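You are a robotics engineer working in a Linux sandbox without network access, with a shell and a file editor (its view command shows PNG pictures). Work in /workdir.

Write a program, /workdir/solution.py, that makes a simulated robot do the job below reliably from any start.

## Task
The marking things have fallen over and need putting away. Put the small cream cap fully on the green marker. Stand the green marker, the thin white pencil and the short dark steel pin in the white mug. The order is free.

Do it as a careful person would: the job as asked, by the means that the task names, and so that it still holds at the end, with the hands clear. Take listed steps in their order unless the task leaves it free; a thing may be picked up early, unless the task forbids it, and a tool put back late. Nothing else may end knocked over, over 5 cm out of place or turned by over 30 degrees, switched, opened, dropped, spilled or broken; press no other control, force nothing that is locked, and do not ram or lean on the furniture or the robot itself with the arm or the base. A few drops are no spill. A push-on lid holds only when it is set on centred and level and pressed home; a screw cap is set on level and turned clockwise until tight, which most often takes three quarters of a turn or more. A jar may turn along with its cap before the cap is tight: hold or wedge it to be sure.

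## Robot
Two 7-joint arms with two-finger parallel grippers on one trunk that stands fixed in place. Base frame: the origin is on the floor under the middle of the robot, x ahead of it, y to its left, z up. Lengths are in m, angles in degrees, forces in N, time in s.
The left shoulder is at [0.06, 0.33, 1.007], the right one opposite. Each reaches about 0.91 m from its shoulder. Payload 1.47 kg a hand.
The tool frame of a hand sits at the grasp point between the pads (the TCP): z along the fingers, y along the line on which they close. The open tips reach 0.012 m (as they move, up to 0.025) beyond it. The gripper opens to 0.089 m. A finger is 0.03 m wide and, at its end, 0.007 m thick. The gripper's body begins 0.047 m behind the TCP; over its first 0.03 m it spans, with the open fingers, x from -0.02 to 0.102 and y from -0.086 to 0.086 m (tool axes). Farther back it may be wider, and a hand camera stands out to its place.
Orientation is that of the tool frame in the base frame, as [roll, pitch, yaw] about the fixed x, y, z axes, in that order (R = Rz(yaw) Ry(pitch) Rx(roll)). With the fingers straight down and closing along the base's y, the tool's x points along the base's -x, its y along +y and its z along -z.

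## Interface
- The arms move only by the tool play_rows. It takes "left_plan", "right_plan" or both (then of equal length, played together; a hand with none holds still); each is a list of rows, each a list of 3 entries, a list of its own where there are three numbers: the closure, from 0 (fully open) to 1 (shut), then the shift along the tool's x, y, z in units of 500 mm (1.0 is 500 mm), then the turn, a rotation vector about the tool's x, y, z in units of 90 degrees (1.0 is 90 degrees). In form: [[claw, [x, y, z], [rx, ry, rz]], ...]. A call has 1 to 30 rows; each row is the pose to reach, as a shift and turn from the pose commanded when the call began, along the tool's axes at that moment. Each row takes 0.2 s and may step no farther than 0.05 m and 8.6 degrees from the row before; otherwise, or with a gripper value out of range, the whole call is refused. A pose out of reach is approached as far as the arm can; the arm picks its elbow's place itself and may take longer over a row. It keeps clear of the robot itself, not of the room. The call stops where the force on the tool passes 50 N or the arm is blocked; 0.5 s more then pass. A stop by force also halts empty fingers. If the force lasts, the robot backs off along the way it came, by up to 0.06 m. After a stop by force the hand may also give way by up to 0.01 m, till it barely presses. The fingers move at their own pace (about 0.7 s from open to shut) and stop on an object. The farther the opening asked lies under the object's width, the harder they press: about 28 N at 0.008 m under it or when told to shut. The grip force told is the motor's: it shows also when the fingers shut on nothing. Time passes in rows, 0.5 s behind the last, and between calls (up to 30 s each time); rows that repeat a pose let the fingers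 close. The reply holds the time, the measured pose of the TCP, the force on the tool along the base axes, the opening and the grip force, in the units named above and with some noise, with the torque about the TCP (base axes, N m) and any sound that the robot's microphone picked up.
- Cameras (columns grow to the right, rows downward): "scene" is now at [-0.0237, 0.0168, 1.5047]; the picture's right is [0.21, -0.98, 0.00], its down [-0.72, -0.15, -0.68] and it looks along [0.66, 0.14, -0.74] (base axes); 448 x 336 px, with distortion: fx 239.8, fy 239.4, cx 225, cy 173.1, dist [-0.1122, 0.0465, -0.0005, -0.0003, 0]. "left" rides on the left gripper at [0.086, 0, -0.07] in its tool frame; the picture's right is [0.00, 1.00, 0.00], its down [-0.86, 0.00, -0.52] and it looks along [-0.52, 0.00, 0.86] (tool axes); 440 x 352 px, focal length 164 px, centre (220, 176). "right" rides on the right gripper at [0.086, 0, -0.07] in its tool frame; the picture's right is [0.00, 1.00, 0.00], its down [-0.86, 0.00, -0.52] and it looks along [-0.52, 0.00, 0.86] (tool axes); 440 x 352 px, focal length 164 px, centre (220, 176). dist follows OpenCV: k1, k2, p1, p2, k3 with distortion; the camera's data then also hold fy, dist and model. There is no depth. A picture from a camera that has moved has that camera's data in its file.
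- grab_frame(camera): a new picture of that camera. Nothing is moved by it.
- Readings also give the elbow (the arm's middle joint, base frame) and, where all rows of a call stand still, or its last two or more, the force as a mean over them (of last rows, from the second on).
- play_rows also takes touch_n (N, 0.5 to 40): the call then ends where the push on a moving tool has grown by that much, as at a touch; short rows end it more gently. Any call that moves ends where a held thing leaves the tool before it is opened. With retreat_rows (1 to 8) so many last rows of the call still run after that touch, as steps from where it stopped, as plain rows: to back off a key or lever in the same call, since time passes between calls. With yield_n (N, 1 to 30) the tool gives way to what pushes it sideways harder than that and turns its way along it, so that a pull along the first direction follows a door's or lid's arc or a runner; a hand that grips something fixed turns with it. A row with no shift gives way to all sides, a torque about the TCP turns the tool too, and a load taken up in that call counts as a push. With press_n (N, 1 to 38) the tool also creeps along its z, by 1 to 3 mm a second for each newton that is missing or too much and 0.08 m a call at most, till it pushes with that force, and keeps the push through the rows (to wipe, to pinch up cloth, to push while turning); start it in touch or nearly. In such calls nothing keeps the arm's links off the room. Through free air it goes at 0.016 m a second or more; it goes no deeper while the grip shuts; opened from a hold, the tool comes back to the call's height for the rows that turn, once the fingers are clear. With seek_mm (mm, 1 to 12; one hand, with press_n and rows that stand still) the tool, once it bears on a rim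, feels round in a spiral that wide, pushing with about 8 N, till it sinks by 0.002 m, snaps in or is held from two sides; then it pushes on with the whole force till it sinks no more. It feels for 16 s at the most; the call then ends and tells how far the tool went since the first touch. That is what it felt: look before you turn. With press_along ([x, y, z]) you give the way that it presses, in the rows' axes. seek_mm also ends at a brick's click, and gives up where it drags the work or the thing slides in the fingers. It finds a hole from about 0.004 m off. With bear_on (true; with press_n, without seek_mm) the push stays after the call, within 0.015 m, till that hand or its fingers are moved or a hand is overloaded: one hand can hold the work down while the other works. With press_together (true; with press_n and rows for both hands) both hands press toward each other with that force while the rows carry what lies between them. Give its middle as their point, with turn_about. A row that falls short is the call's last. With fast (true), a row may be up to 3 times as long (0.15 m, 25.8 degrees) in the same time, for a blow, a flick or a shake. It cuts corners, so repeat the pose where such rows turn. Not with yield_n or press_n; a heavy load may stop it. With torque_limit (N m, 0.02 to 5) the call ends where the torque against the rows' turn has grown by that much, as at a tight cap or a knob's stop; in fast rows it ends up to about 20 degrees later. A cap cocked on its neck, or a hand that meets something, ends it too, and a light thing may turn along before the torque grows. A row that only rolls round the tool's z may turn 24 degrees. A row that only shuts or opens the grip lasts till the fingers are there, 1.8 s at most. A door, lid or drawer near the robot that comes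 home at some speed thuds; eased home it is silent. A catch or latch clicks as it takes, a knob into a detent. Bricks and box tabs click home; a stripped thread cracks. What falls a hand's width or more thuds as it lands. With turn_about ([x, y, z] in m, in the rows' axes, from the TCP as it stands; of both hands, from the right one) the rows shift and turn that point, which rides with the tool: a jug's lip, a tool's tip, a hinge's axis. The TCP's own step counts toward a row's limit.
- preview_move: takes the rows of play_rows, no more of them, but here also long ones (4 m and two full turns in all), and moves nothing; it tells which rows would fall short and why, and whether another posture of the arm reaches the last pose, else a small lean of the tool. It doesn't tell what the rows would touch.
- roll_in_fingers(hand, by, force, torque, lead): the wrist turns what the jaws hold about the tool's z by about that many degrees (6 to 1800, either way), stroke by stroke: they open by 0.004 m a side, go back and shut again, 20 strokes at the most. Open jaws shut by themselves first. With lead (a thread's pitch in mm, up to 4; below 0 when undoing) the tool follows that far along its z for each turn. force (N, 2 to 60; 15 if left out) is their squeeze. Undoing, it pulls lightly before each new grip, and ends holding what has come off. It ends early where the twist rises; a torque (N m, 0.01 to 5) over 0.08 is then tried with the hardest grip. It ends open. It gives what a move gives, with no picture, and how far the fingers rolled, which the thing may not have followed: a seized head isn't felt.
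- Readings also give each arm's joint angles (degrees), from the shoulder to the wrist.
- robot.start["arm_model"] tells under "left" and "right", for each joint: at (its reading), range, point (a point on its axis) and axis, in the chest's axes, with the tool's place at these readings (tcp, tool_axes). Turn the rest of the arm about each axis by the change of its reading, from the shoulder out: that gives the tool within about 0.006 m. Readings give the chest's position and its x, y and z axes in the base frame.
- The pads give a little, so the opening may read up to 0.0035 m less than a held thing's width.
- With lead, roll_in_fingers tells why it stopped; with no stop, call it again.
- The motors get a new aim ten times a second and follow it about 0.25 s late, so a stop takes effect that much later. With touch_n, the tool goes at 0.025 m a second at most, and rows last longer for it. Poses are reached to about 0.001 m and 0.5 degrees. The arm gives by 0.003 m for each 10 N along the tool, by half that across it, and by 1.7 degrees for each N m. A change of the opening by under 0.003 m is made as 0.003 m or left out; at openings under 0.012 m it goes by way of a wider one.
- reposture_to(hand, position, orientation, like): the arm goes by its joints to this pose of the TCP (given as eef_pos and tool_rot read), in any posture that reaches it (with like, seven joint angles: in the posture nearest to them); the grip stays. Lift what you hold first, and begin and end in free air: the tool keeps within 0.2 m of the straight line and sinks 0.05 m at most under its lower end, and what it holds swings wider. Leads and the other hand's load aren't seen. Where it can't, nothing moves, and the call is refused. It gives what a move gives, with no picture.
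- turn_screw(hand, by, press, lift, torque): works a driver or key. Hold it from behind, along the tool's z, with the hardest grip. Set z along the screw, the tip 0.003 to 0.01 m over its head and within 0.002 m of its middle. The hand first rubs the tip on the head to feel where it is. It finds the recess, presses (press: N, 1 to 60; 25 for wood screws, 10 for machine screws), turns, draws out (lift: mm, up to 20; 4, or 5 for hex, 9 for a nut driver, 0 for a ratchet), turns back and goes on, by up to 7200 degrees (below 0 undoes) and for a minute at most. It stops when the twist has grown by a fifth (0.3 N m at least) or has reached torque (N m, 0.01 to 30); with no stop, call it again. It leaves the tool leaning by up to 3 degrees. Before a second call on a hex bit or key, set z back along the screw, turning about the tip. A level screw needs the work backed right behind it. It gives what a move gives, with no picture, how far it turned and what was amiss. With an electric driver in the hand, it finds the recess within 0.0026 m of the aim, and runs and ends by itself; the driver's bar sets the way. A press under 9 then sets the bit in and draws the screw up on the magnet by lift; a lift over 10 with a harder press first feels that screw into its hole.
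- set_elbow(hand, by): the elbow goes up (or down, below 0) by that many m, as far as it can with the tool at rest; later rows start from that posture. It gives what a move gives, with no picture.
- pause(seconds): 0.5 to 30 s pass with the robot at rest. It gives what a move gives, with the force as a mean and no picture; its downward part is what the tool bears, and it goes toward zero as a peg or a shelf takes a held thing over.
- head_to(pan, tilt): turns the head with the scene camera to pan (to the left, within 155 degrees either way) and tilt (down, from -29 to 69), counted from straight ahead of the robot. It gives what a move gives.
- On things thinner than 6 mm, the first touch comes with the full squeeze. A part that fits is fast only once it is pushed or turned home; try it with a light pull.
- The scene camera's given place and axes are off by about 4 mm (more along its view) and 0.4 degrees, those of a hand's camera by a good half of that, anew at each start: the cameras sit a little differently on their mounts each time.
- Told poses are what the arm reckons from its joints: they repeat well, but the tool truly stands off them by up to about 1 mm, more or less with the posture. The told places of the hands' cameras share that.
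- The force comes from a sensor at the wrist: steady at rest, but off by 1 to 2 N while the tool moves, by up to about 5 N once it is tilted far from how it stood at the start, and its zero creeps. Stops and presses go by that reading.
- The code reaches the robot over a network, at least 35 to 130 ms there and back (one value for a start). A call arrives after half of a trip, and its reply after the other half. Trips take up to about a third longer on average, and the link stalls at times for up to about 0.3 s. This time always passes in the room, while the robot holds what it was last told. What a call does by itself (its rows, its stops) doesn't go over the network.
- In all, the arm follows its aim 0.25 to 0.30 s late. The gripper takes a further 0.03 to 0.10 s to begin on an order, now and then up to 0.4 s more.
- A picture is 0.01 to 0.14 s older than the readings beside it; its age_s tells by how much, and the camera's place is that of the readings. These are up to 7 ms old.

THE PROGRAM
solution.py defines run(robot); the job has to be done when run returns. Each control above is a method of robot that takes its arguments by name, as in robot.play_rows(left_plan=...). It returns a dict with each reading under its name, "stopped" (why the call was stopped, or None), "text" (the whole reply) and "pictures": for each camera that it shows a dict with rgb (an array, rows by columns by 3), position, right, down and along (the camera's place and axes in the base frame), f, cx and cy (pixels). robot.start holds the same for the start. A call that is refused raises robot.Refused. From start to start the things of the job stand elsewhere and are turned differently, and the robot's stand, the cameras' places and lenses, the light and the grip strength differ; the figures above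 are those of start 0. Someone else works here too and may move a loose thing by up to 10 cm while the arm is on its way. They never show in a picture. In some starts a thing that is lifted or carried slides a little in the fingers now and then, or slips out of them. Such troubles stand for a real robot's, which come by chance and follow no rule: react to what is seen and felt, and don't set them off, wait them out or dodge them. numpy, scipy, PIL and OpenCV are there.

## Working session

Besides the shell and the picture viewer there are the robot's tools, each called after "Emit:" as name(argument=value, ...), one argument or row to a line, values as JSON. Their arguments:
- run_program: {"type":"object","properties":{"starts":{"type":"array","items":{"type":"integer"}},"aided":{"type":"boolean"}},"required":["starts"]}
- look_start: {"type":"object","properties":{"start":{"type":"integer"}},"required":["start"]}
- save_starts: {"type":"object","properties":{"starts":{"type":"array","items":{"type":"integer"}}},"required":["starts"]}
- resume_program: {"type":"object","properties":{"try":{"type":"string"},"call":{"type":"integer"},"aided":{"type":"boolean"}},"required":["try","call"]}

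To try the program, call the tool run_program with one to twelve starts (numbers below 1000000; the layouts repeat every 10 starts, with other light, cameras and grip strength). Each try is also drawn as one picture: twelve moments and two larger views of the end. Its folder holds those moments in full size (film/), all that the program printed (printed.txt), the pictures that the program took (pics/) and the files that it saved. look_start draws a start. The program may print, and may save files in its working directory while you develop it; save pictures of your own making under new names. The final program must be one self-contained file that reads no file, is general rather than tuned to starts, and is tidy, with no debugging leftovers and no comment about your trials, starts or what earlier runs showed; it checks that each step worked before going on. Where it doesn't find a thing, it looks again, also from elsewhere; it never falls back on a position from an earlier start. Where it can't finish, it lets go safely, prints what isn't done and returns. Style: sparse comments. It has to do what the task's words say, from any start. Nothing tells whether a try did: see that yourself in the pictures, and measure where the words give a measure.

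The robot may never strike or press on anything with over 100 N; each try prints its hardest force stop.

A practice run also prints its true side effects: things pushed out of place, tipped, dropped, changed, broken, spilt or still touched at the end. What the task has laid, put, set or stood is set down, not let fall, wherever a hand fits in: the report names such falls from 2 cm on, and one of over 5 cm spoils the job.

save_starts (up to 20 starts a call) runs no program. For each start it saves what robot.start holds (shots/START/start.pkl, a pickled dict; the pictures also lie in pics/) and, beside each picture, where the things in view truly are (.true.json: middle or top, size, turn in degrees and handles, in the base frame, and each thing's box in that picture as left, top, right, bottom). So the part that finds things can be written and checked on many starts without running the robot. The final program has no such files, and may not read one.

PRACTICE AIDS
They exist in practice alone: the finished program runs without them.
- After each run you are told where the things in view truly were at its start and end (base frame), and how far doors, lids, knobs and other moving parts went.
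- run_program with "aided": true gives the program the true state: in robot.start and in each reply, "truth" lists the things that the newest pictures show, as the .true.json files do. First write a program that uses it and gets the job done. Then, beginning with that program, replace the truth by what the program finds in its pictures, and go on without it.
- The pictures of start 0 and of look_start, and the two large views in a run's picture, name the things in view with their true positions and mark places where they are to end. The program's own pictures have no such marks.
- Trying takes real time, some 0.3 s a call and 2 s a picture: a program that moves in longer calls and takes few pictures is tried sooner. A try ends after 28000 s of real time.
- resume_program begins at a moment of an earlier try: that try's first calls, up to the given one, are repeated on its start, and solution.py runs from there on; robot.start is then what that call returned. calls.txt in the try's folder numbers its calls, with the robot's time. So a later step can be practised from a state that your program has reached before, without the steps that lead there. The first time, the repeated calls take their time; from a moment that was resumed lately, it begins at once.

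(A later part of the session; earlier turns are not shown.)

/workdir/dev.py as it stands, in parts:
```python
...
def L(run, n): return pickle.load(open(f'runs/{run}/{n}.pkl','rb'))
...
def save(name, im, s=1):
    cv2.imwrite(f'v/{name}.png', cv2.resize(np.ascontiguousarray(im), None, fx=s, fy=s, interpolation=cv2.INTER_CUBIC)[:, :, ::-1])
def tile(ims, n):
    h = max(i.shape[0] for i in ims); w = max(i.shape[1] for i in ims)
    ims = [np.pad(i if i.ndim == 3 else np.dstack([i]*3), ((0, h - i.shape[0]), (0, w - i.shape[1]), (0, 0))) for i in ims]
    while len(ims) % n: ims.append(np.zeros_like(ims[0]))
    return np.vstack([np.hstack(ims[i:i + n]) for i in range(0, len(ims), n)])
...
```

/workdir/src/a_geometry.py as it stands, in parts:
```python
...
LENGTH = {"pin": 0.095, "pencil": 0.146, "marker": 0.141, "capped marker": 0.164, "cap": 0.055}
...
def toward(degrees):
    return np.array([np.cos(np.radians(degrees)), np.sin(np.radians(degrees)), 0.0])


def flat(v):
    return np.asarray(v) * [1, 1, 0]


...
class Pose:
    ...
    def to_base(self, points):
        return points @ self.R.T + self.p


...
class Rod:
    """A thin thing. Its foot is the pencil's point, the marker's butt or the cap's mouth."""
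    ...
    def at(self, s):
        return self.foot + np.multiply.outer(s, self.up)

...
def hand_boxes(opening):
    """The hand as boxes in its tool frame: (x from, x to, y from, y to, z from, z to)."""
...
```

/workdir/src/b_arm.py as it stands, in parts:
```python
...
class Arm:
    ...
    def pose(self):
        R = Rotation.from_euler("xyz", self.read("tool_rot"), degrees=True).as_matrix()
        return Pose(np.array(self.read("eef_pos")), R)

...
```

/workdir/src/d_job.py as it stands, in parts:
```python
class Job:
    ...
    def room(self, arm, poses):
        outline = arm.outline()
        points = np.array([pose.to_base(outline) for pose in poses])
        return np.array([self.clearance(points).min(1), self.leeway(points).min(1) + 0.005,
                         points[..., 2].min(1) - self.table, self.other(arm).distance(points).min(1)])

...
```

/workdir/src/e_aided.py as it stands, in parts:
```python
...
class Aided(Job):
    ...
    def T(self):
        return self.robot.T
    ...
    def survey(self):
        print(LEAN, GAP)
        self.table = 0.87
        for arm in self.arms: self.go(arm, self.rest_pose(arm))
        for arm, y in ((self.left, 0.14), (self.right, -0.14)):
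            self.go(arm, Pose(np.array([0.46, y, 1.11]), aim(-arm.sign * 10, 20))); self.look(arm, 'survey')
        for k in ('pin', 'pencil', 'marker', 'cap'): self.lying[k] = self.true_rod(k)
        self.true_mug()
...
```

View /workdir/v/all3.png

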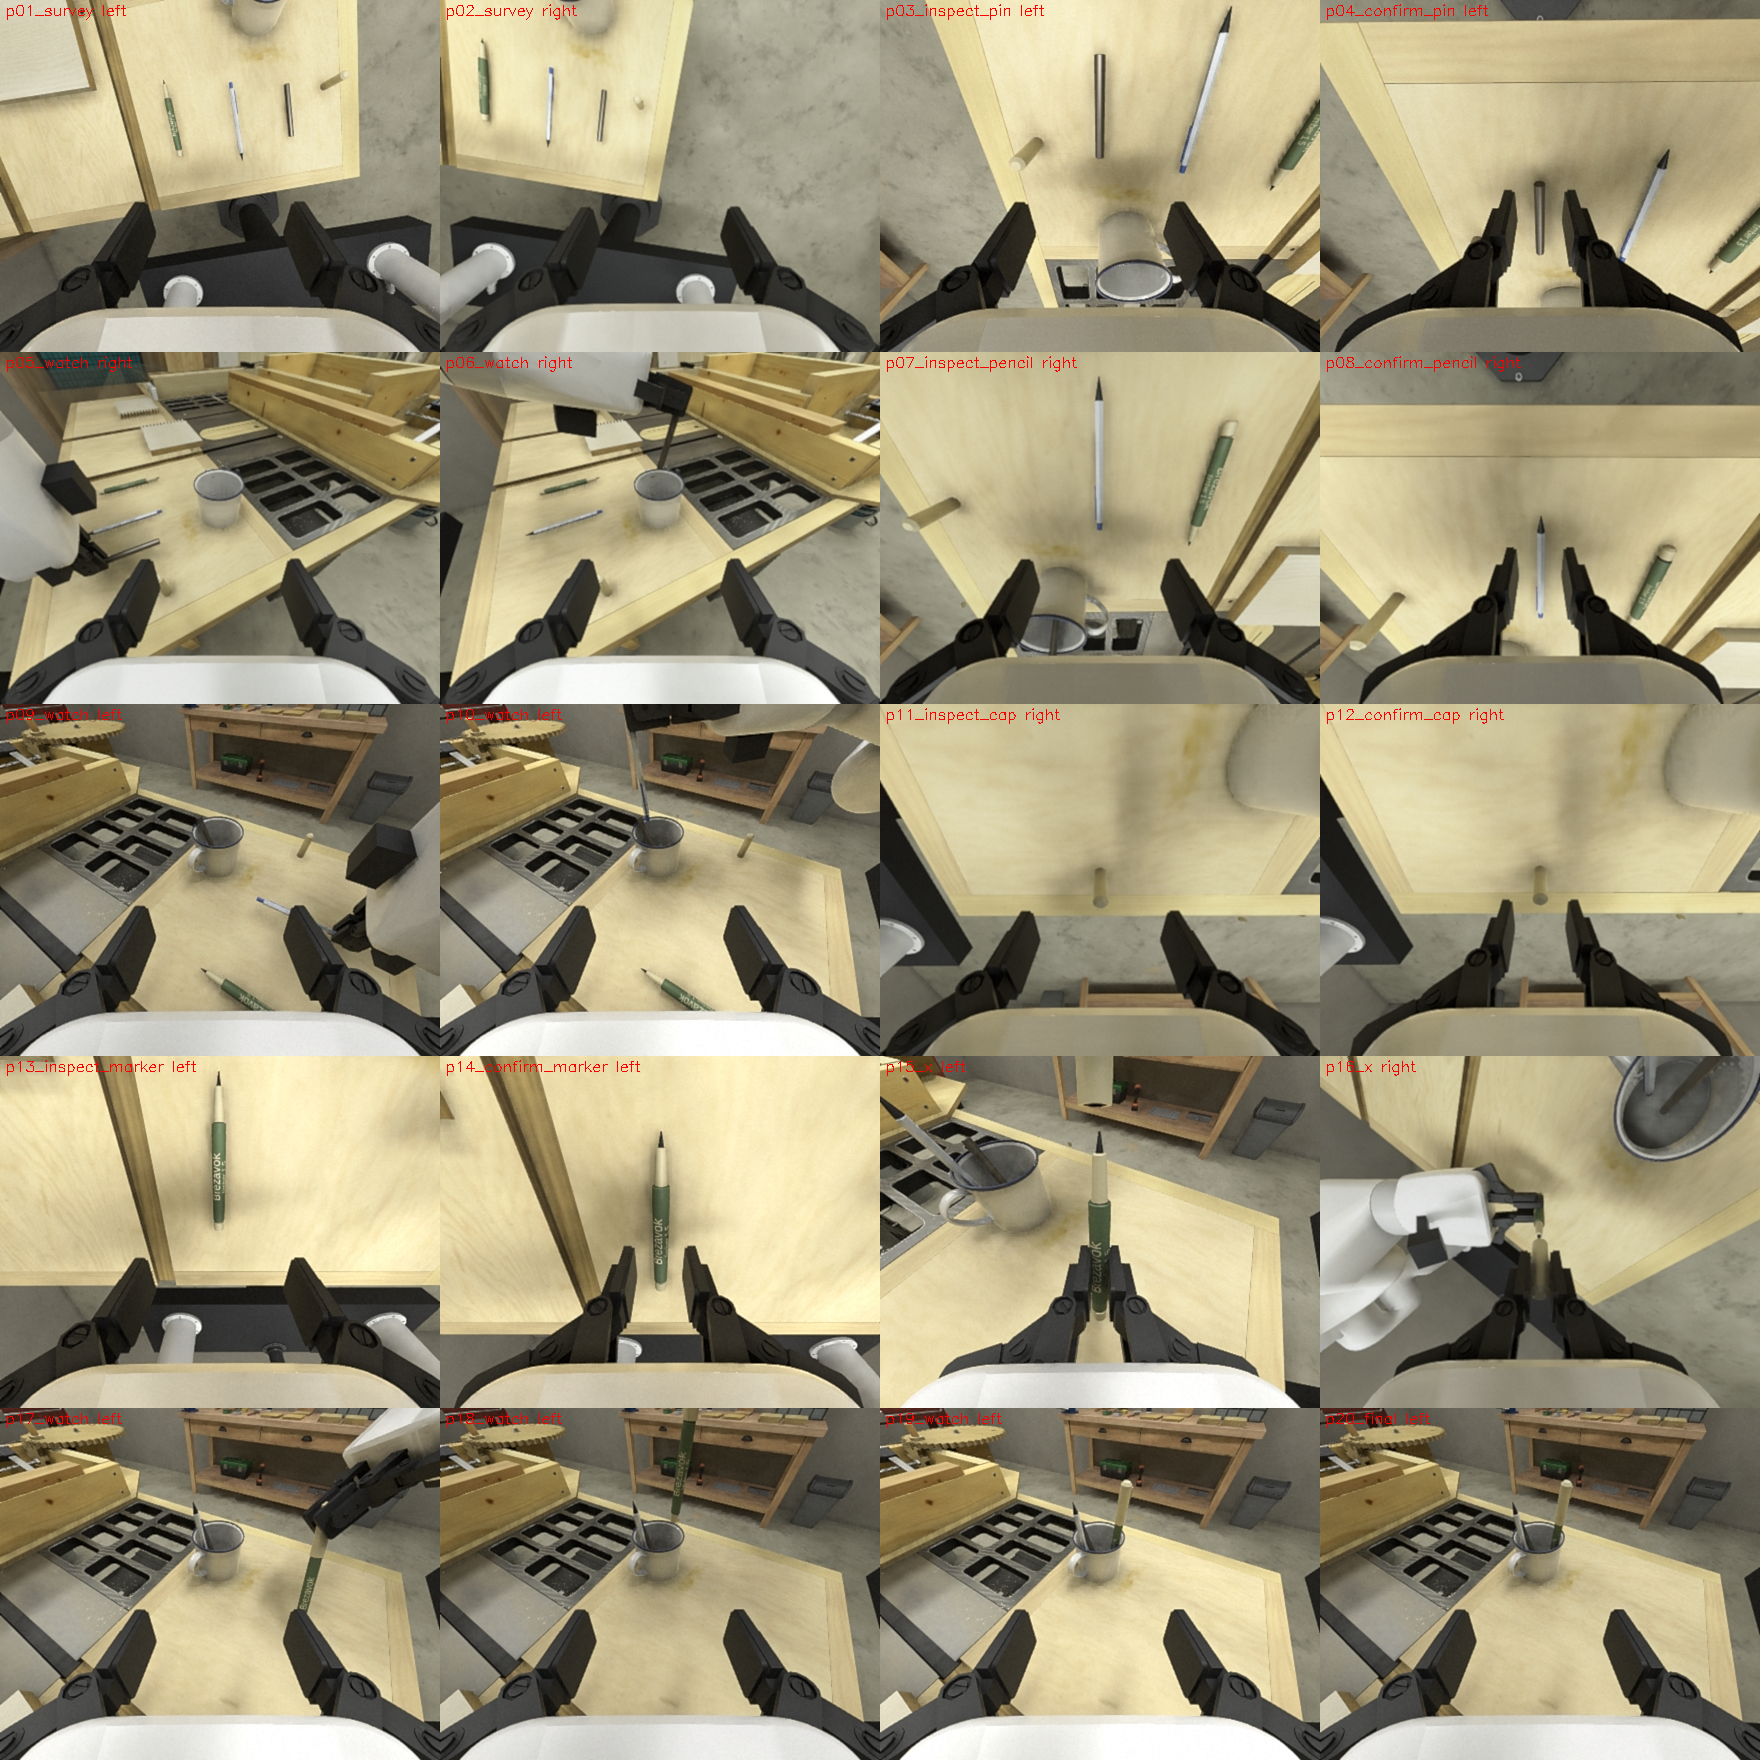

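View /workdir/start0/pics/000_scene.png

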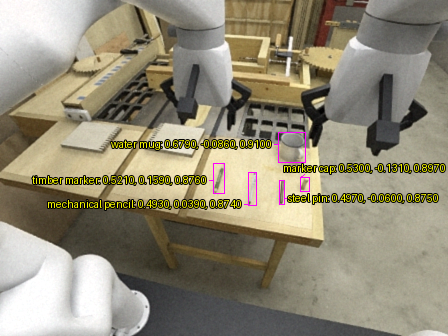

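```bash
cd /workdir && cat > t1.py <<'E'
from dev import *
import glob
ims=[]
for r in [1,2,4,5,8,9]:
    fs=sorted(glob.glob(f'runs/009_start{r}/p*_x.pkl'))[:2]
    for f in fs:
        d=pickle.load(open(f,'rb')); im=d['pic']['rgb']
        if d['side']=='left': im=cv2.resize(im[0:300,130:310],None,fx=1.6,fy=1.6,interpolation=cv2.INTER_CUBIC)
        else: im=cv2.resize(im[130:250,184:256] if r!=4 else im[190:310,184:256],None,fx=4,fy=4,interpolation=cv2.INTER_CUBIC)
        cv2.putText(im,f'{r} '+d['side'],(5,15),0,0.5,(255,0,0),1)
        ims.append(im)
save('a',tile(ims,6))
ims=[]
for f in sorted(glob.glob('runs/009_start4/p*.pkl'))[8:16]:
    d=pickle.load(open(f,'rb')); im=d['pic']['rgb'].copy()
    cv2.putText(im,f.split('/')[-1][:-4]+' '+d['side'],(5,15),0,0.5,(255,0,0),1)
    ims.append(im)
save('b',tile(ims,4))
E
python t1.py; grep -h -B1 -A1 "left the tool" runs/009_start*/printed.txt | cut -c1-130 | head -50
```

```text
stand pin 0.63 0 [ 0.98  0.   -0.2 ] out [0.012 0.    0.004]
  [24] heard None stop stopped in row 5 (left hand): the held thing left the tool; the commanded pose is now the measured one
  [24] in hand steel pin left [ 46.8  -5.7 190.5] tilt 90 expected 90 op 0.0
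--
stand pin 0.62 0 [ 0.98  0.   -0.21] out [0.012 0.    0.004]
  [24] heard None stop stopped in row 4 (left hand): the held thing left the tool; the commanded pose is now the measured one
  [24] in hand steel pin left [ 22.9   0.8 161.5] tilt 90 expected 90 op 0.0
--
pick pin left 0.58
  [20] heard None stop stopped in row 4 (left hand): the held thing left the tool; the commanded pose is now the measured one
  [20] in hand steel pin left [-39.6 -16.7  50.7] tilt 90 expected 90 op 0.0
--
stand pin 0.43 0 [ 0.95 -0.   -0.33] out [0.002 0.    0.004]
  [32] heard None stop stopped in row 5 (left hand): the held thing left the tool; the commanded pose is now the measured one
  [32] in hand steel pin left [ 66.2   1.9 182.8] tilt 90 expected 90 op 0.0
--
pick pin left 0.14
  [44] heard None stop stopped in row 4 (left hand): the held thing left the tool; the commanded pose is now the measured one
  [44] in hand steel pin left [-42.    0.2  43.3] tilt 90 expected 90 op 0.0
```

View /workdir/v/a.png

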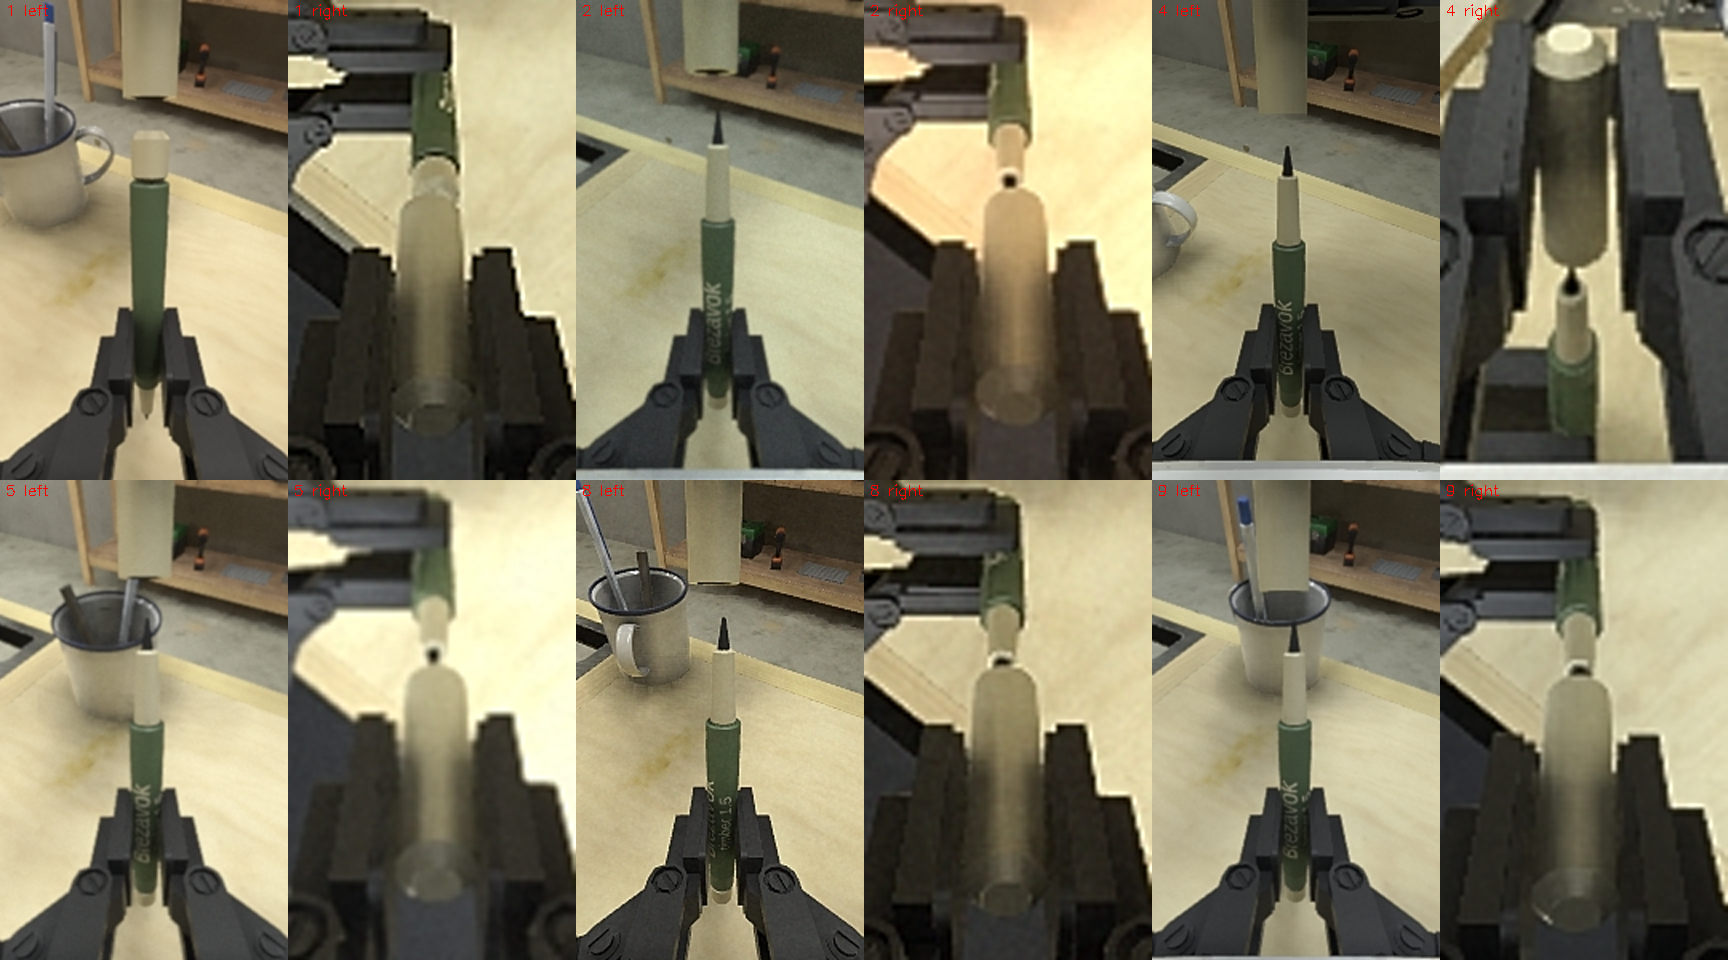

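View /workdir/v/b.png

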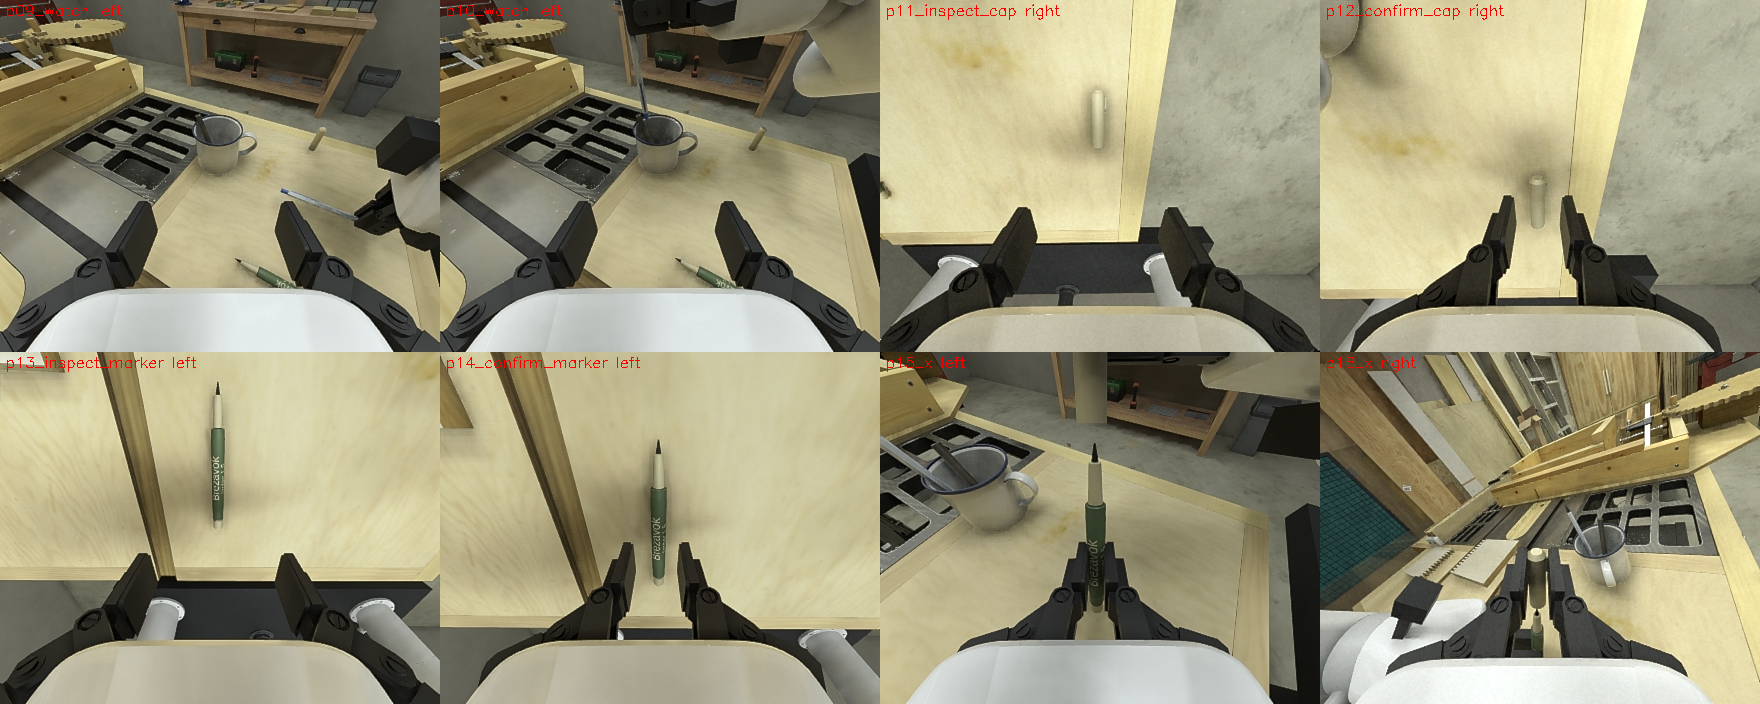

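```bash
cd /workdir && cat > t1.py <<'E'
from dev import *
import glob
ims=[]
for r in range(0,20,3):
    s=pickle.load(open(f'shots/{r}/start.pkl','rb'))
    print(r, s['left_eef_pos'], s['left_tool_rot'], s['right_eef_pos'], s['right_tool_rot'], [ (k,round(p['f'],1),p['cx'],p['cy'],p['rgb'].shape,'dist' in p) for k,p in s['pictures'].items()], s['chest position'])
    for k in ('left','right'):
        ims.append(s['pictures'][k]['rgb'])
save('a',tile(ims[:12],4))
ims=[]
for r in (1,2,3,5):
    d=L(f'009_start{r}','p13_inspect_marker') if r in(1,3) else pickle.load(open(glob.glob(f'runs/009_start{r}/p*inspect_marker.pkl')[0],'rb'))
    ims.append(d['pic']['rgb'][185:275,100:340])
save('b',tile(ims,2),4)
E
python t1.py
```

```text
0 [0.3652, 0.1412, 1.2262] [180.0, 0.0, 180.0] [0.3018, -0.1088, 1.2656] [180.0, 0.0, 179.9] [('scene', 239.8, 225.0, 173.1, (336, 448, 3), True), ('right', 164.2, 220.0, 176.0, (352, 440, 3), False), ('left', 164.2, 220.0, 176.0, (352, 440, 3), False)] [0.0001, -0.0001, 1.0068]
3 [0.3382, 0.1987, 1.1794] [-179.9, 0.0, -179.9] [0.3654, -0.1417, 1.2192] [180.0, 0.0, 179.9] [('scene', 210.1, 225.0, 173.1, (336, 448, 3), True), ('right', 164.2, 220.0, 176.0, (352, 440, 3), False), ('left', 164.2, 220.0, 176.0, (352, 440, 3), False)] [0.0001, -0.0, 1.007]
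6 [0.3697, 0.1315, 1.2243] [179.9, 0.1, -179.9] [0.3038, -0.1015, 1.2667] [180.0, 0.0, 180.0] [('scene', 250.6, 225.0, 173.1, (336, 448, 3), True), ('right', 164.2, 220.0, 176.0, (352, 440, 3), False), ('left', 164.2, 220.0, 176.0, (352, 440, 3), False)] [0.0, 0.0001, 1.0069]
9 [0.3102, 0.0815, 1.2501] [-179.9, 0.0, 179.8] [0.329, -0.2129, 1.2672] [179.9, 0.0, 180.0] [('scene', 255.7, 225.0, 173.1, (336, 448, 3), True), ('right', 164.2, 220.0, 176.0, (352, 440, 3), False), ('left', 164.2, 220.0, 176.0, (352, 440, 3), False)] [0.0001, 0.0001, 1.0069]
12 [0.3648, 0.143, 1.2062] [-180.0, 0.0, 180.0] [0.3412, -0.1939, 1.2517] [179.9, 0.1, 180.0] [('scene', 219.7, 225.0, 173.1, (336, 448, 3), True), ('right', 164.2, 220.0, 176.0, (352, 440, 3), False), ('left', 164.2, 220.0, 176.0, (352, 440, 3), False)] [0.0, -0.0001, 1.007]
15 [0.3508, 0.173, 1.2432] [-179.9, 0.0, 179.9] [0.2922, -0.133, 1.2707] [-180.0, 0.1, 179.9] [('scene', 256.0, 225.0, 173.1, (336, 448, 3), True), ('right', 164.2, 220.0, 176.0, (352, 440, 3), False), ('left', 164.2, 220.0, 176.0, (352, 440, 3), False)] [-0.0, -0.0001, 1.0071]
18 [0.3544, 0.166, 1.2387] [179.9, 0.0, 180.0] [0.3003, -0.112, 1.2684] [-180.0, 0.0, -180.0] [('scene', 250.9, 225.0, 173.1, (336, 448, 3), True), ('right', 164.2, 220.0, 176.0, (352, 440, 3), False), ('left', 164.2, 220.0, 176.0, (352, 440, 3), False)] [0.0001, 0.0, 1.0071]
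```

View /workdir/v/a.png

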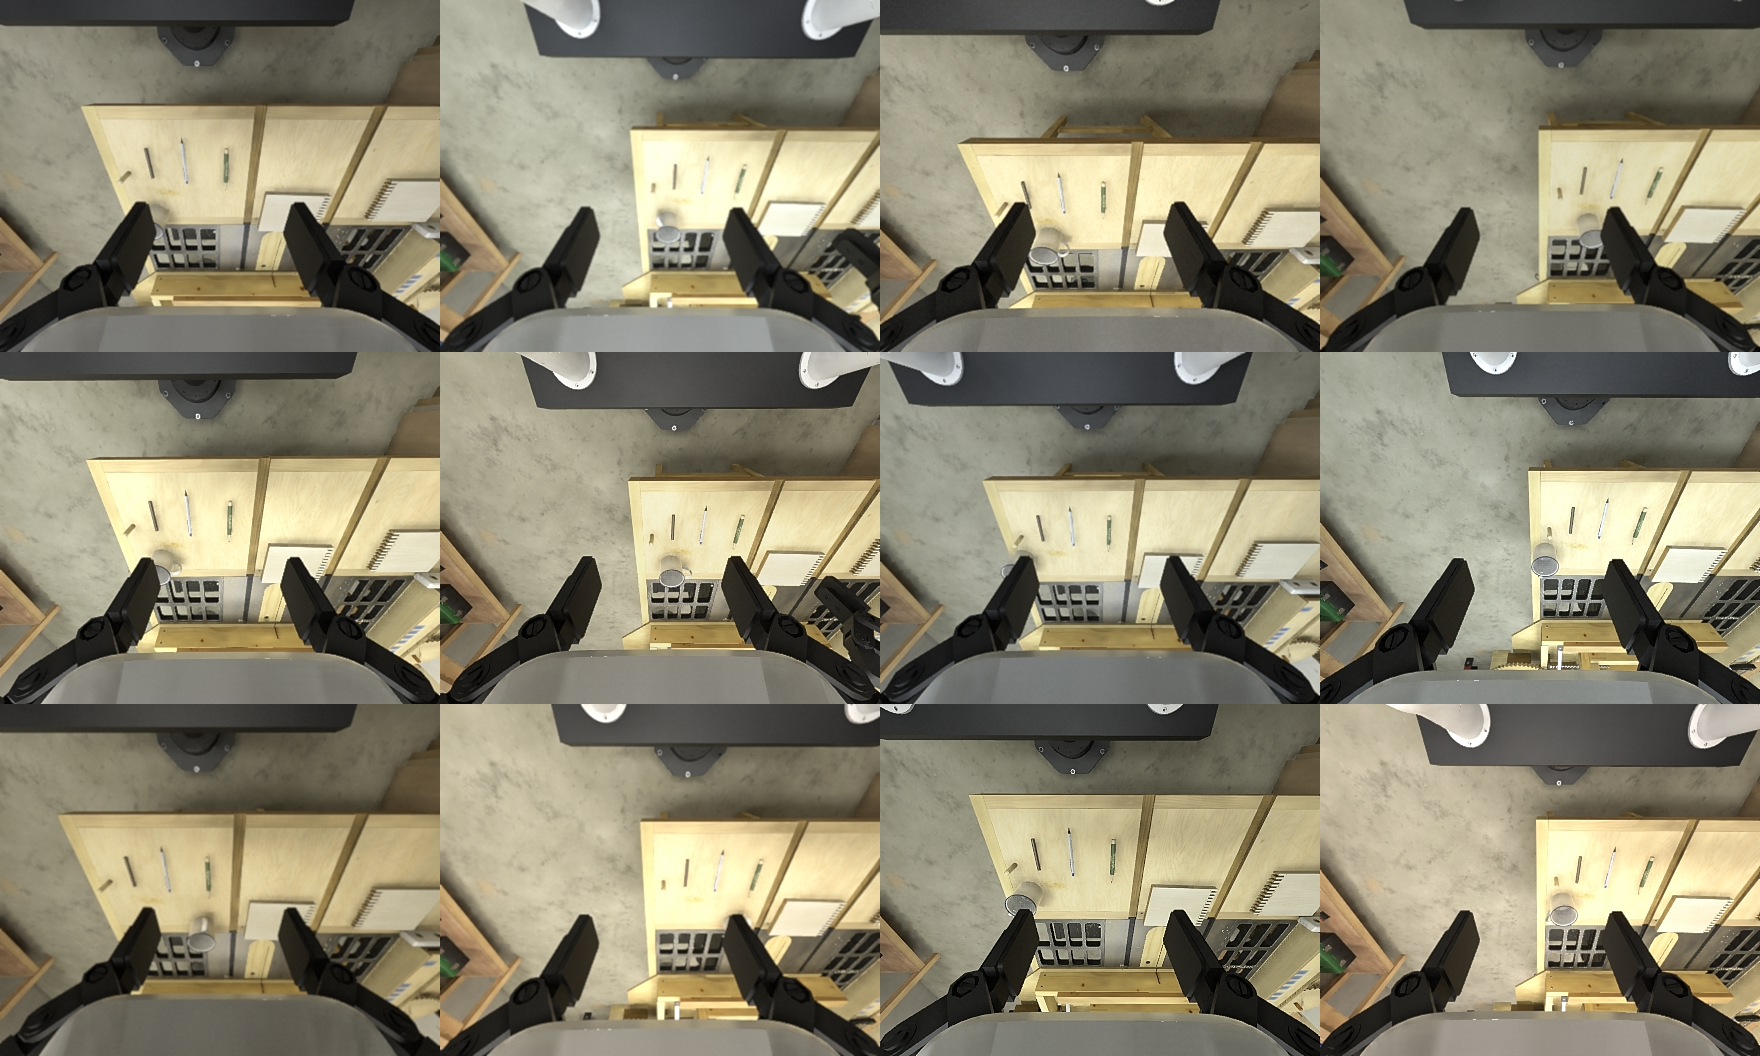

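View /workdir/v/b.png

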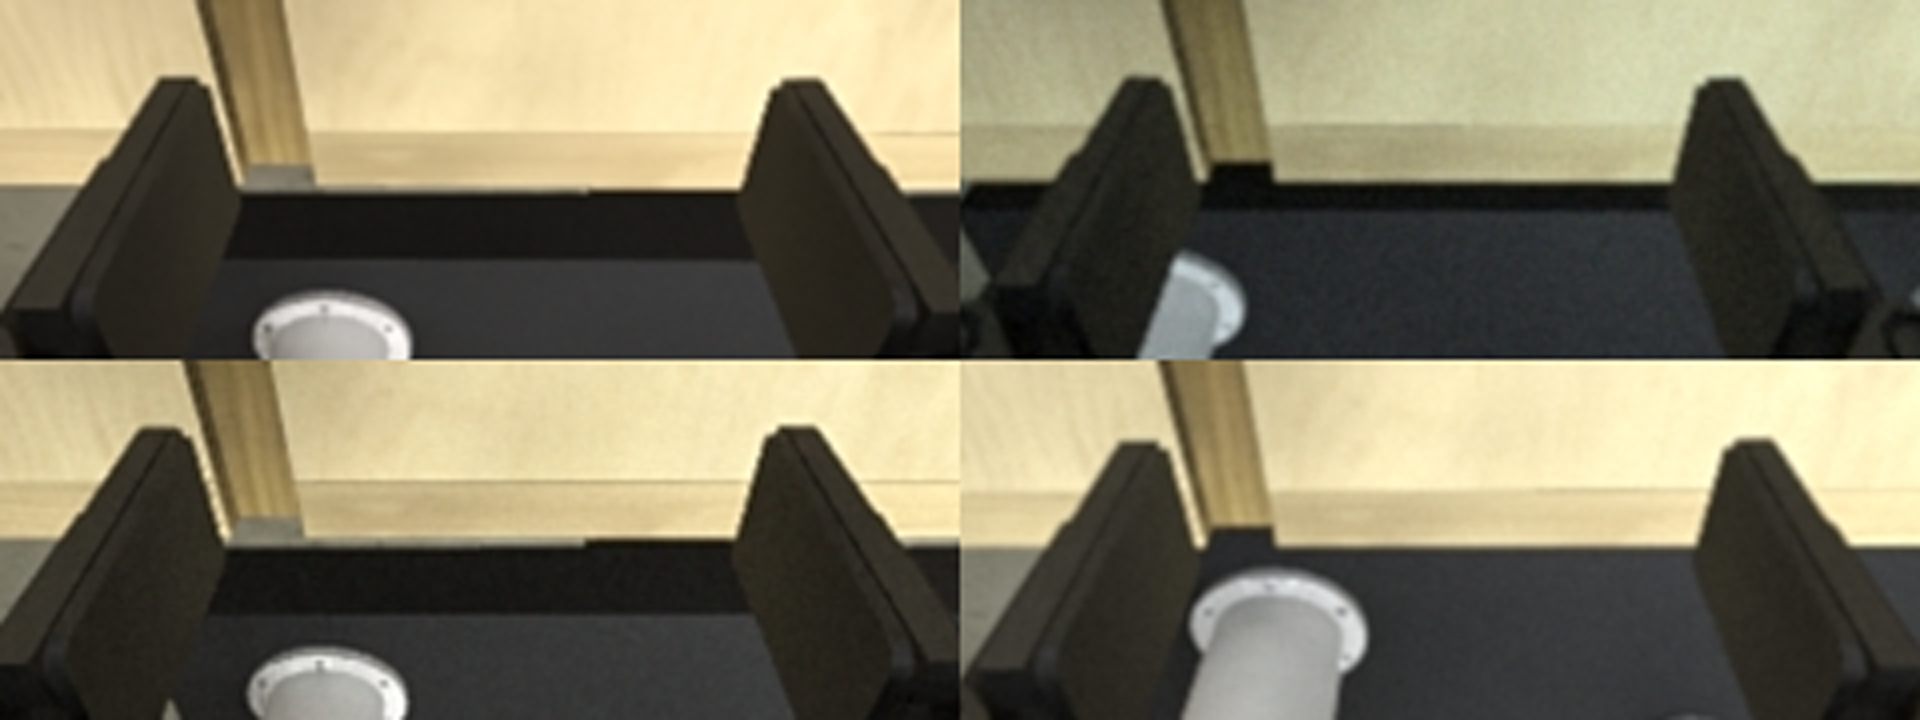

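```bash
cd /workdir && cat > src/c_vision.py <<'E'


class Picture:
    """A hand camera's picture, read in log colours at points of the room."""

    def __init__(self, data, pose, opening, shift=np.zeros(3)):
        self.pose = pose
        self.eye = np.asarray(data["position"]) + pose.R @ shift
        self.axes = np.array([data["right"], data["down"], data["along"]])
        self.f, self.centre = data["f"], np.array([data["cx"], data["cy"]]) - 0.5
        self.whole = np.log(np.asarray(data["rgb"], np.float32) + 10)
        hand = np.zeros(self.whole.shape[:2], np.uint8)
        hand[int(0.81 * len(hand)):] = 1
        for box in hand_boxes(opening)[3:]:
            corners = self.pixels(pose.to_base(np.array(list(product(*np.reshape(box, (3, 2)))))))
            cv2.fillConvexPoly(hand, cv2.convexHull(corners.round().astype(np.int32)), 1)
        self.clear = np.where(hand[..., None], np.nan, self.whole).astype(np.float32)

    def pixels(self, points):
        local = (points - self.eye) @ self.axes.T
        return self.centre + self.f * local[..., :2] / np.maximum(local[..., 2:], 1e-4)

    def read(self, points, image=None):
        """Colours at the points; NaN where they are out of the picture or behind the hand."""
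        image = self.clear if image is None else image
        uv = self.pixels(points).reshape(-1, 2).clip(-9, 9999).astype(np.float32)
        grid = np.pad(uv, ((0, -len(uv) % 1024), (0, 0))).reshape(-1, 1024, 2)
        found = cv2.remap(image, grid, None, cv2.INTER_LINEAR, borderValue=(np.nan,) * 4)
        return found.reshape(-1, 3)[:len(uv)].reshape(points.shape)


def climb(score, start, steps, rounds=5, reach=2):
    """Maximises `score`, which takes many rows of parameters, on ever finer grids."""
    best, steps = np.asarray(start, float), np.asarray(steps, float)
    grid = np.array(list(product(range(-reach, reach + 1), repeat=len(best))))
    for _ in range(rounds):
        tried = best + grid * steps
        scores = score(tried)
        best, steps = tried[np.argmax(scores)], steps / 2
    return best, scores.max()


def camera_shift(picture, opening):
    """How far the camera sits off its told place, from the outline of the open fingertips."""
    w, (x, z), t = opening / 2, (0.015, 0.012), np.linspace(0.15, 0.85, 8)[:, None]
    edges = [([x, w, z], [-x, w, z], [0, -1, 0]), ([x, w, z], [x, w + 0.007, z], [0, 0, 1]),
             ([x, w + 0.007, z], [x, w + 0.007, z - 0.015], [0, 1, 0])]
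    points, outward = (np.vstack([v, v * [1, -1, 1]]) for v in np.hstack(
        [[a + t * np.subtract(b, a), np.tile(n, (len(t), 1))] for a, b, n in edges]))
    light = np.exp(picture.whole / 2)

    def score(shifts):
        near = points - shifts[:, None]
        inner, outer = (picture.read(picture.pose.to_base(near + k * outward), light).mean(-1)
                        for k in (-0.0008, 0.0008))
        return (outer - inner).mean(1)

    return climb(score, np.zeros(3), [0.0015] * 3, reach=5)[0]
E
cat > vdev.py <<'E'
import pickle, glob
exec(open('/workdir/src/a_geometry.py').read()); exec(open('/workdir/src/c_vision.py').read())
from dev import save, tile
def pose_of(st, side): return Pose(np.array(st[side+'_eef_pos']), Rotation.from_euler('xyz', st[side+'_tool_rot'], degrees=True).as_matrix())
def load(f, shift=None):
    d = pickle.load(open(f,'rb')); side=d['side']
    if shift is None: shift = d['shift'] if 'shift' in d else cal(f.rsplit('/',1)[0])[side]
    d['P'] = Picture(d['pic'], pose_of(d['state'], side), d['state'][side+'_opening'], shift); d['opening']=d['state'][side+'_opening']
    return d
_c={}
def cal(run):
    if run not in _c:
        _c[run]={}
        for f in sorted(glob.glob(run+'/p*_survey.pkl'))[:2]:
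            d=load(f,np.zeros(3)); _c[run][d['side']]=camera_shift(d['P'],d['opening'])
    return _c[run]
NAMES = {"pin": "steel pin", "pencil": "mechanical pencil", "marker": "timber marker", "cap": "marker cap", "capped marker": "timber marker"}
def true_rod(T, kind):
    t = T[NAMES[kind]]
    up = toward(t['yaw'] + 90) if t['tilt'] > 45 else Z
    L = LENGTH['marker' if kind == 'capped marker' else kind]
    return Rod(kind, np.array(t['centre']) - up * L / 2, up)
def true_mug(T):
    t=T['water mug']; return flat(t['centre']) - 0.016 * toward(t['yaw']) + 0.87 * Z
def rgb(log): return np.nan_to_num(np.exp(log)-10).clip(0,255).astype(np.uint8)
E
cat > t1.py <<'E'
from vdev import *
np.set_printoptions(precision=1,suppress=True,linewidth=200)
for r in range(1,13):
    out={'left':[],'right':[]}
    s=pickle.load(open(f'shots/{r}/start.pkl','rb'))
    for side in out: out[side].append(camera_shift(Picture(s['pictures'][side],pose_of(s,side),s[side+'_opening']),s[side+'_opening'])*1000)
    for f in sorted(glob.glob(f'runs/009_start{r}/p*.pkl')):
        d=load(f,np.zeros(3))
        if d['opening']>0.085: out[d['side']].append(camera_shift(d['P'],d['opening'])*1000)
    print(r,*[f"{k} start {v[0]} survey {v[1]} med {np.median(v,0)} sd {np.std(v,0)}" for k,v in out.items()])
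d=load('runs/009_start3/p04_confirm_pin.pkl'); e=load('runs/009_start3/p03_inspect_pin.pkl')
save('a',tile([rgb(d['P'].clear),rgb(e['P'].clear)],2),2)
E
python t1.py
```

```text
1 left start [-1.8 -0.8  3.8] survey [-3.5 -2.3  3.4] med [-2.8 -1.3  3.8] sd [0.8 0.6 0.3] right start [ 0.1 -0.7  3.2] survey [-2.9  0.5  2.5] med [-3.  -0.4  1.2] sd [1.1 0.3 0.9]
2 left start [ 3.1  1.6 -1.8] survey [ 2.3  0.4 -2.2] med [ 2.3  0.9 -2.3] sd [0.3 0.5 0.5] right start [-0.2 -2.3  0.9] survey [-2.7 -0.9  0.9] med [-2.2 -1.9  0.9] sd [0.8 0.6 0.7]
3 left start [-5.2  0.5  4.9] survey [-6.2  0.1  4. ] med [-6.   0.5  4.1] sd [0.3 0.3 0.4] right start [ 2.5 -0.8  2.9] survey [1.  0.8 1.5] med [ 1.3 -0.6  1.6] sd [1.  0.6 0.9]
4 left start [ 0.7  3.8 -3. ] survey [ 0.2  1.7 -3.2] med [ 0.   2.3 -3.7] sd [0.3 0.7 0.5] right start [3.  2.1 3.8] survey [-0.5  1.   3. ] med [0.  1.1 2.8] sd [1.6 0.8 0.7]
5 left start [-2.3 -0.5  3.6] survey [-0.5 -1.6  3.4] med [-1.1 -1.7  3.3] sd [0.5 0.4 0.2] right start [-2.   0.2  0.6] survey [-2.7 -2.   0.5] med [-2.6 -1.1  0.5] sd [0.7 0.8 0.1]
6 left start [0.9 0.4 0.5] survey [ 0.5 -0.8  1.2] med [ 0.9 -0.9  0.1] sd [0.3 0.6 0.4] right start [ 1.  -0.3  1. ] survey [-0.5 -0.7  0.3] med [ 0.2 -1.1  0.3] sd [0.8 0.6 0.3]
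7 left start [-1.6  2.6  2.2] survey [-1.3  4.   2. ] med [-1.5  3.3  2.3] sd [0.3 0.7 0.5] right start [-1.6  1.7  2.9] survey [-0.2  2.3  3.3] med [-1.7  2.4  2.5] sd [0.7 0.5 0.3]
8 left start [-1.4 -0.5  2.2] survey [-1.7 -1.5  2.5] med [-1.9 -1.   2.4] sd [1.  1.  1.3] right start [-1.9 -0.3  4.1] survey [-3.4  1.4  3.5] med [-4.1  0.5  2.6] sd [0.8 0.5 0.7]
9 left start [-0.5  0.7  0. ] survey [ 0.6 -0.4  0.7] med [ 0.6 -0.3  0.2] sd [0.9 0.7 1.2] right start [-2.4  1.9  7.2] survey [-3.8  0.7  7.3] med [-3.1  0.8  7.1] sd [0.7 0.6 0.2]
10 left start [ 0.6 -2.  -0.1] survey [ 1.  -0.4  0.1] med [ 0.6 -1.2  0.2] sd [0.2 0.6 0.2] right start [-1.2  3.8 -1.4] survey [ 0.8  3.8 -1.8] med [-1.2  4.4 -1.8] sd [0.8 0.4 0.4]
11 left start [-0.6  2.6  3.1] survey [-2.   1.2  2.4] med [-1.   1.9  2.6] sd [0.5 0.5 0.7] right start [ 0.6 -2.6  5. ] survey [-1.6 -1.2  4.1] med [-1.7 -2.6  3.7] sd [0.8 0.5 0.7]
12 left start [ 3.4  0.  -3.1] survey [ 2.1  0.1 -3.4] med [ 2.6  0.8 -3.6] sd [0.4 0.5 0.2] right start [ 2.  -2.2  5.9] survey [1.  0.9 5.4] med [0.8 0.1 5.9] sd [5.  2.8 2.1]
```

View /workdir/v/a.png

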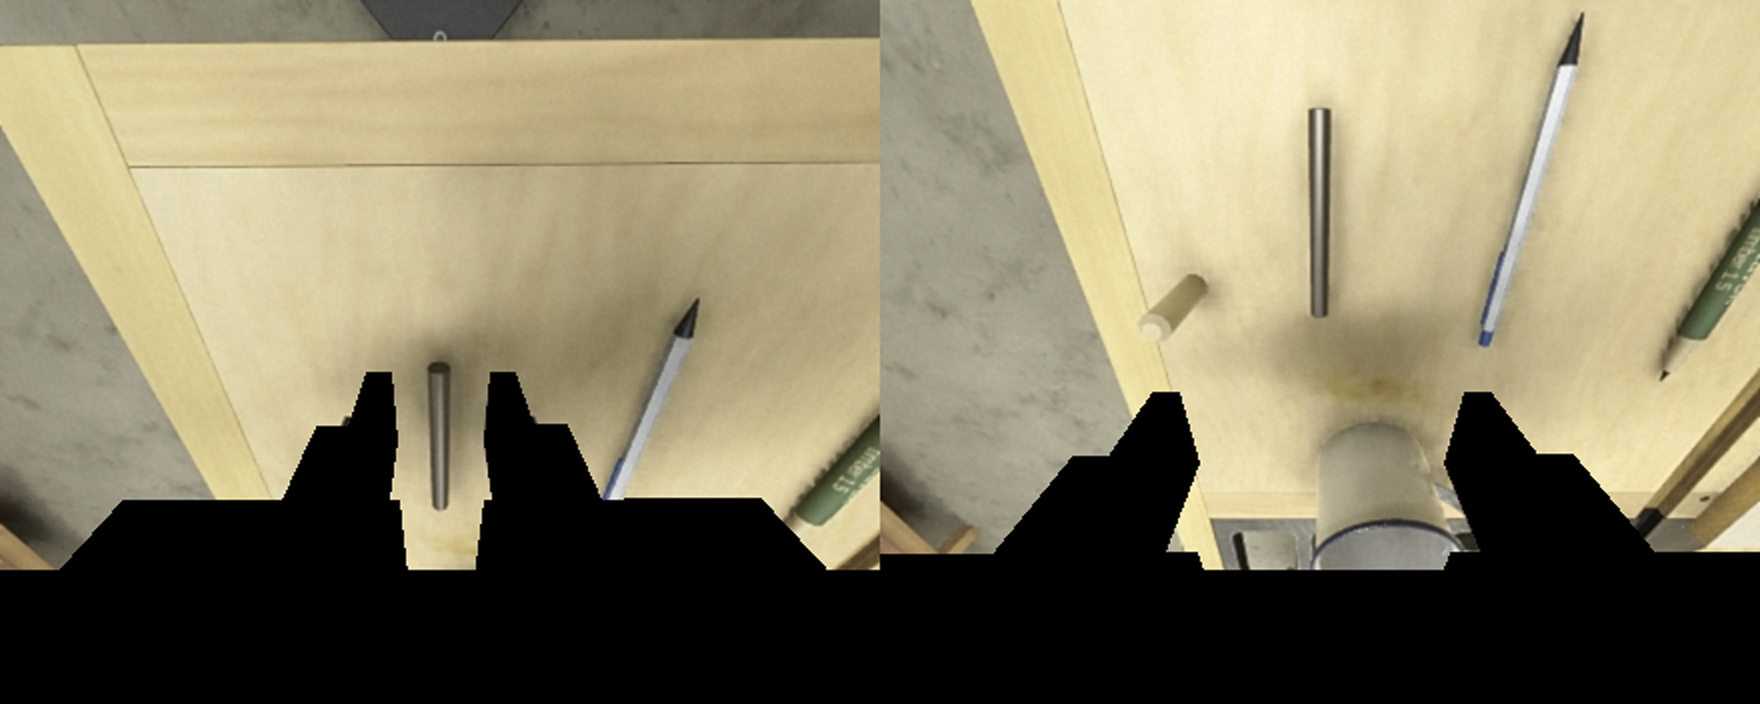

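```bash
cd /workdir && cat > t1.py <<'E'
from vdev import *
np.set_printoptions(precision=2,suppress=True,linewidth=200)
# residual of each edge after the fit
res=[]
for r in range(1,13):
    for f in sorted(glob.glob(f'runs/009_start{r}/p*watch.pkl'))+sorted(glob.glob(f'runs/009_start{r}/p*survey.pkl')):
        d=load(f,np.zeros(3)); P=d['P']
        if d['opening']<0.085: continue
        sh=camera_shift(P,d['opening'])
        w, (x, z), t = d['opening'] / 2, (0.015, 0.012), np.array([.15,.4,.6,.85])[:, None]
        edges = [([x, w, z], [-x, w, z], [0, -1, 0]), ([x, w, z], [x, w + 0.007, z], [0, 0, 1]), ([x, w + 0.007, z], [x, w + 0.007, z - 0.015], [0, 1, 0])]
        row=[]
        ks=np.linspace(-0.003,0.003,61)
        for a,b,n in edges:
            for m in ([1,1,1],[1,-1,1]):
                pts=((a+t*np.subtract(b,a))[:,None]+ks[:,None]*np.array(n))*m-sh
                v=P.read(P.pose.to_base(pts),np.exp(P.whole)).mean(-1)
                lo,hi=v[:,:3].mean(1),v[:,-3:].mean(1)
                e=3-6*((v-lo[:,None])/(hi-lo)[:,None]).mean(1)
                row.append(np.where(hi-lo>50,e,np.nan))
        res.append(row)
res=np.array(res); print(np.nanmedian(res,0)); print(np.nanstd(res,0))
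ims=[]
for kind in ('pin','pencil','marker','cap'):
  for r in range(1,13):
    for f in (glob.glob(f'runs/009_start{r}/p*inspect_{kind}.pkl')[0], f'runs/009_start{r}/p0{2 if kind in ("pin","cap") else 1}_survey.pkl'):
        d=load(f); P=d['P']; rod=true_rod(d['truth'],kind)
        c=rod.at(np.arange(-0.02,0.165 if kind!='cap' else 0.08,0.0005)); n=np.cross(rod.up,c-P.eye); n/=np.linalg.norm(n,axis=1)[:,None]
        ims.append(rgb(P.read(c[:,None]+n[:,None]*np.arange(-0.017,0.017,0.0005)[:,None])))
        ims[-1][40,:6]=255,0,0; ims[-1][40+int(LENGTH[kind]*2000),:6]=255,0,0; ims[-1][:10,34]=255,0,0
save('a',tile(ims,24))
E
python t1.py
```

```text
[[ 0.28  0.2   0.22  0.19]
 [ 0.26  0.19  0.16  0.16]
 [-0.41  0.05  0.1   0.04]
 [-0.41 -0.04 -0.03 -0.07]
 [ 0.17  0.17  0.19  0.2 ]
 [ 0.15  0.19  0.19  0.22]]
[[0.27 0.26 0.22 0.18]
 [0.3  0.16 0.24 0.23]
 [0.39 0.41 0.41 0.31]
 [0.6  0.36 0.33 0.33]
 [0.44 0.36 0.27 0.23]
 [0.65 0.3  0.11 0.12]]
```

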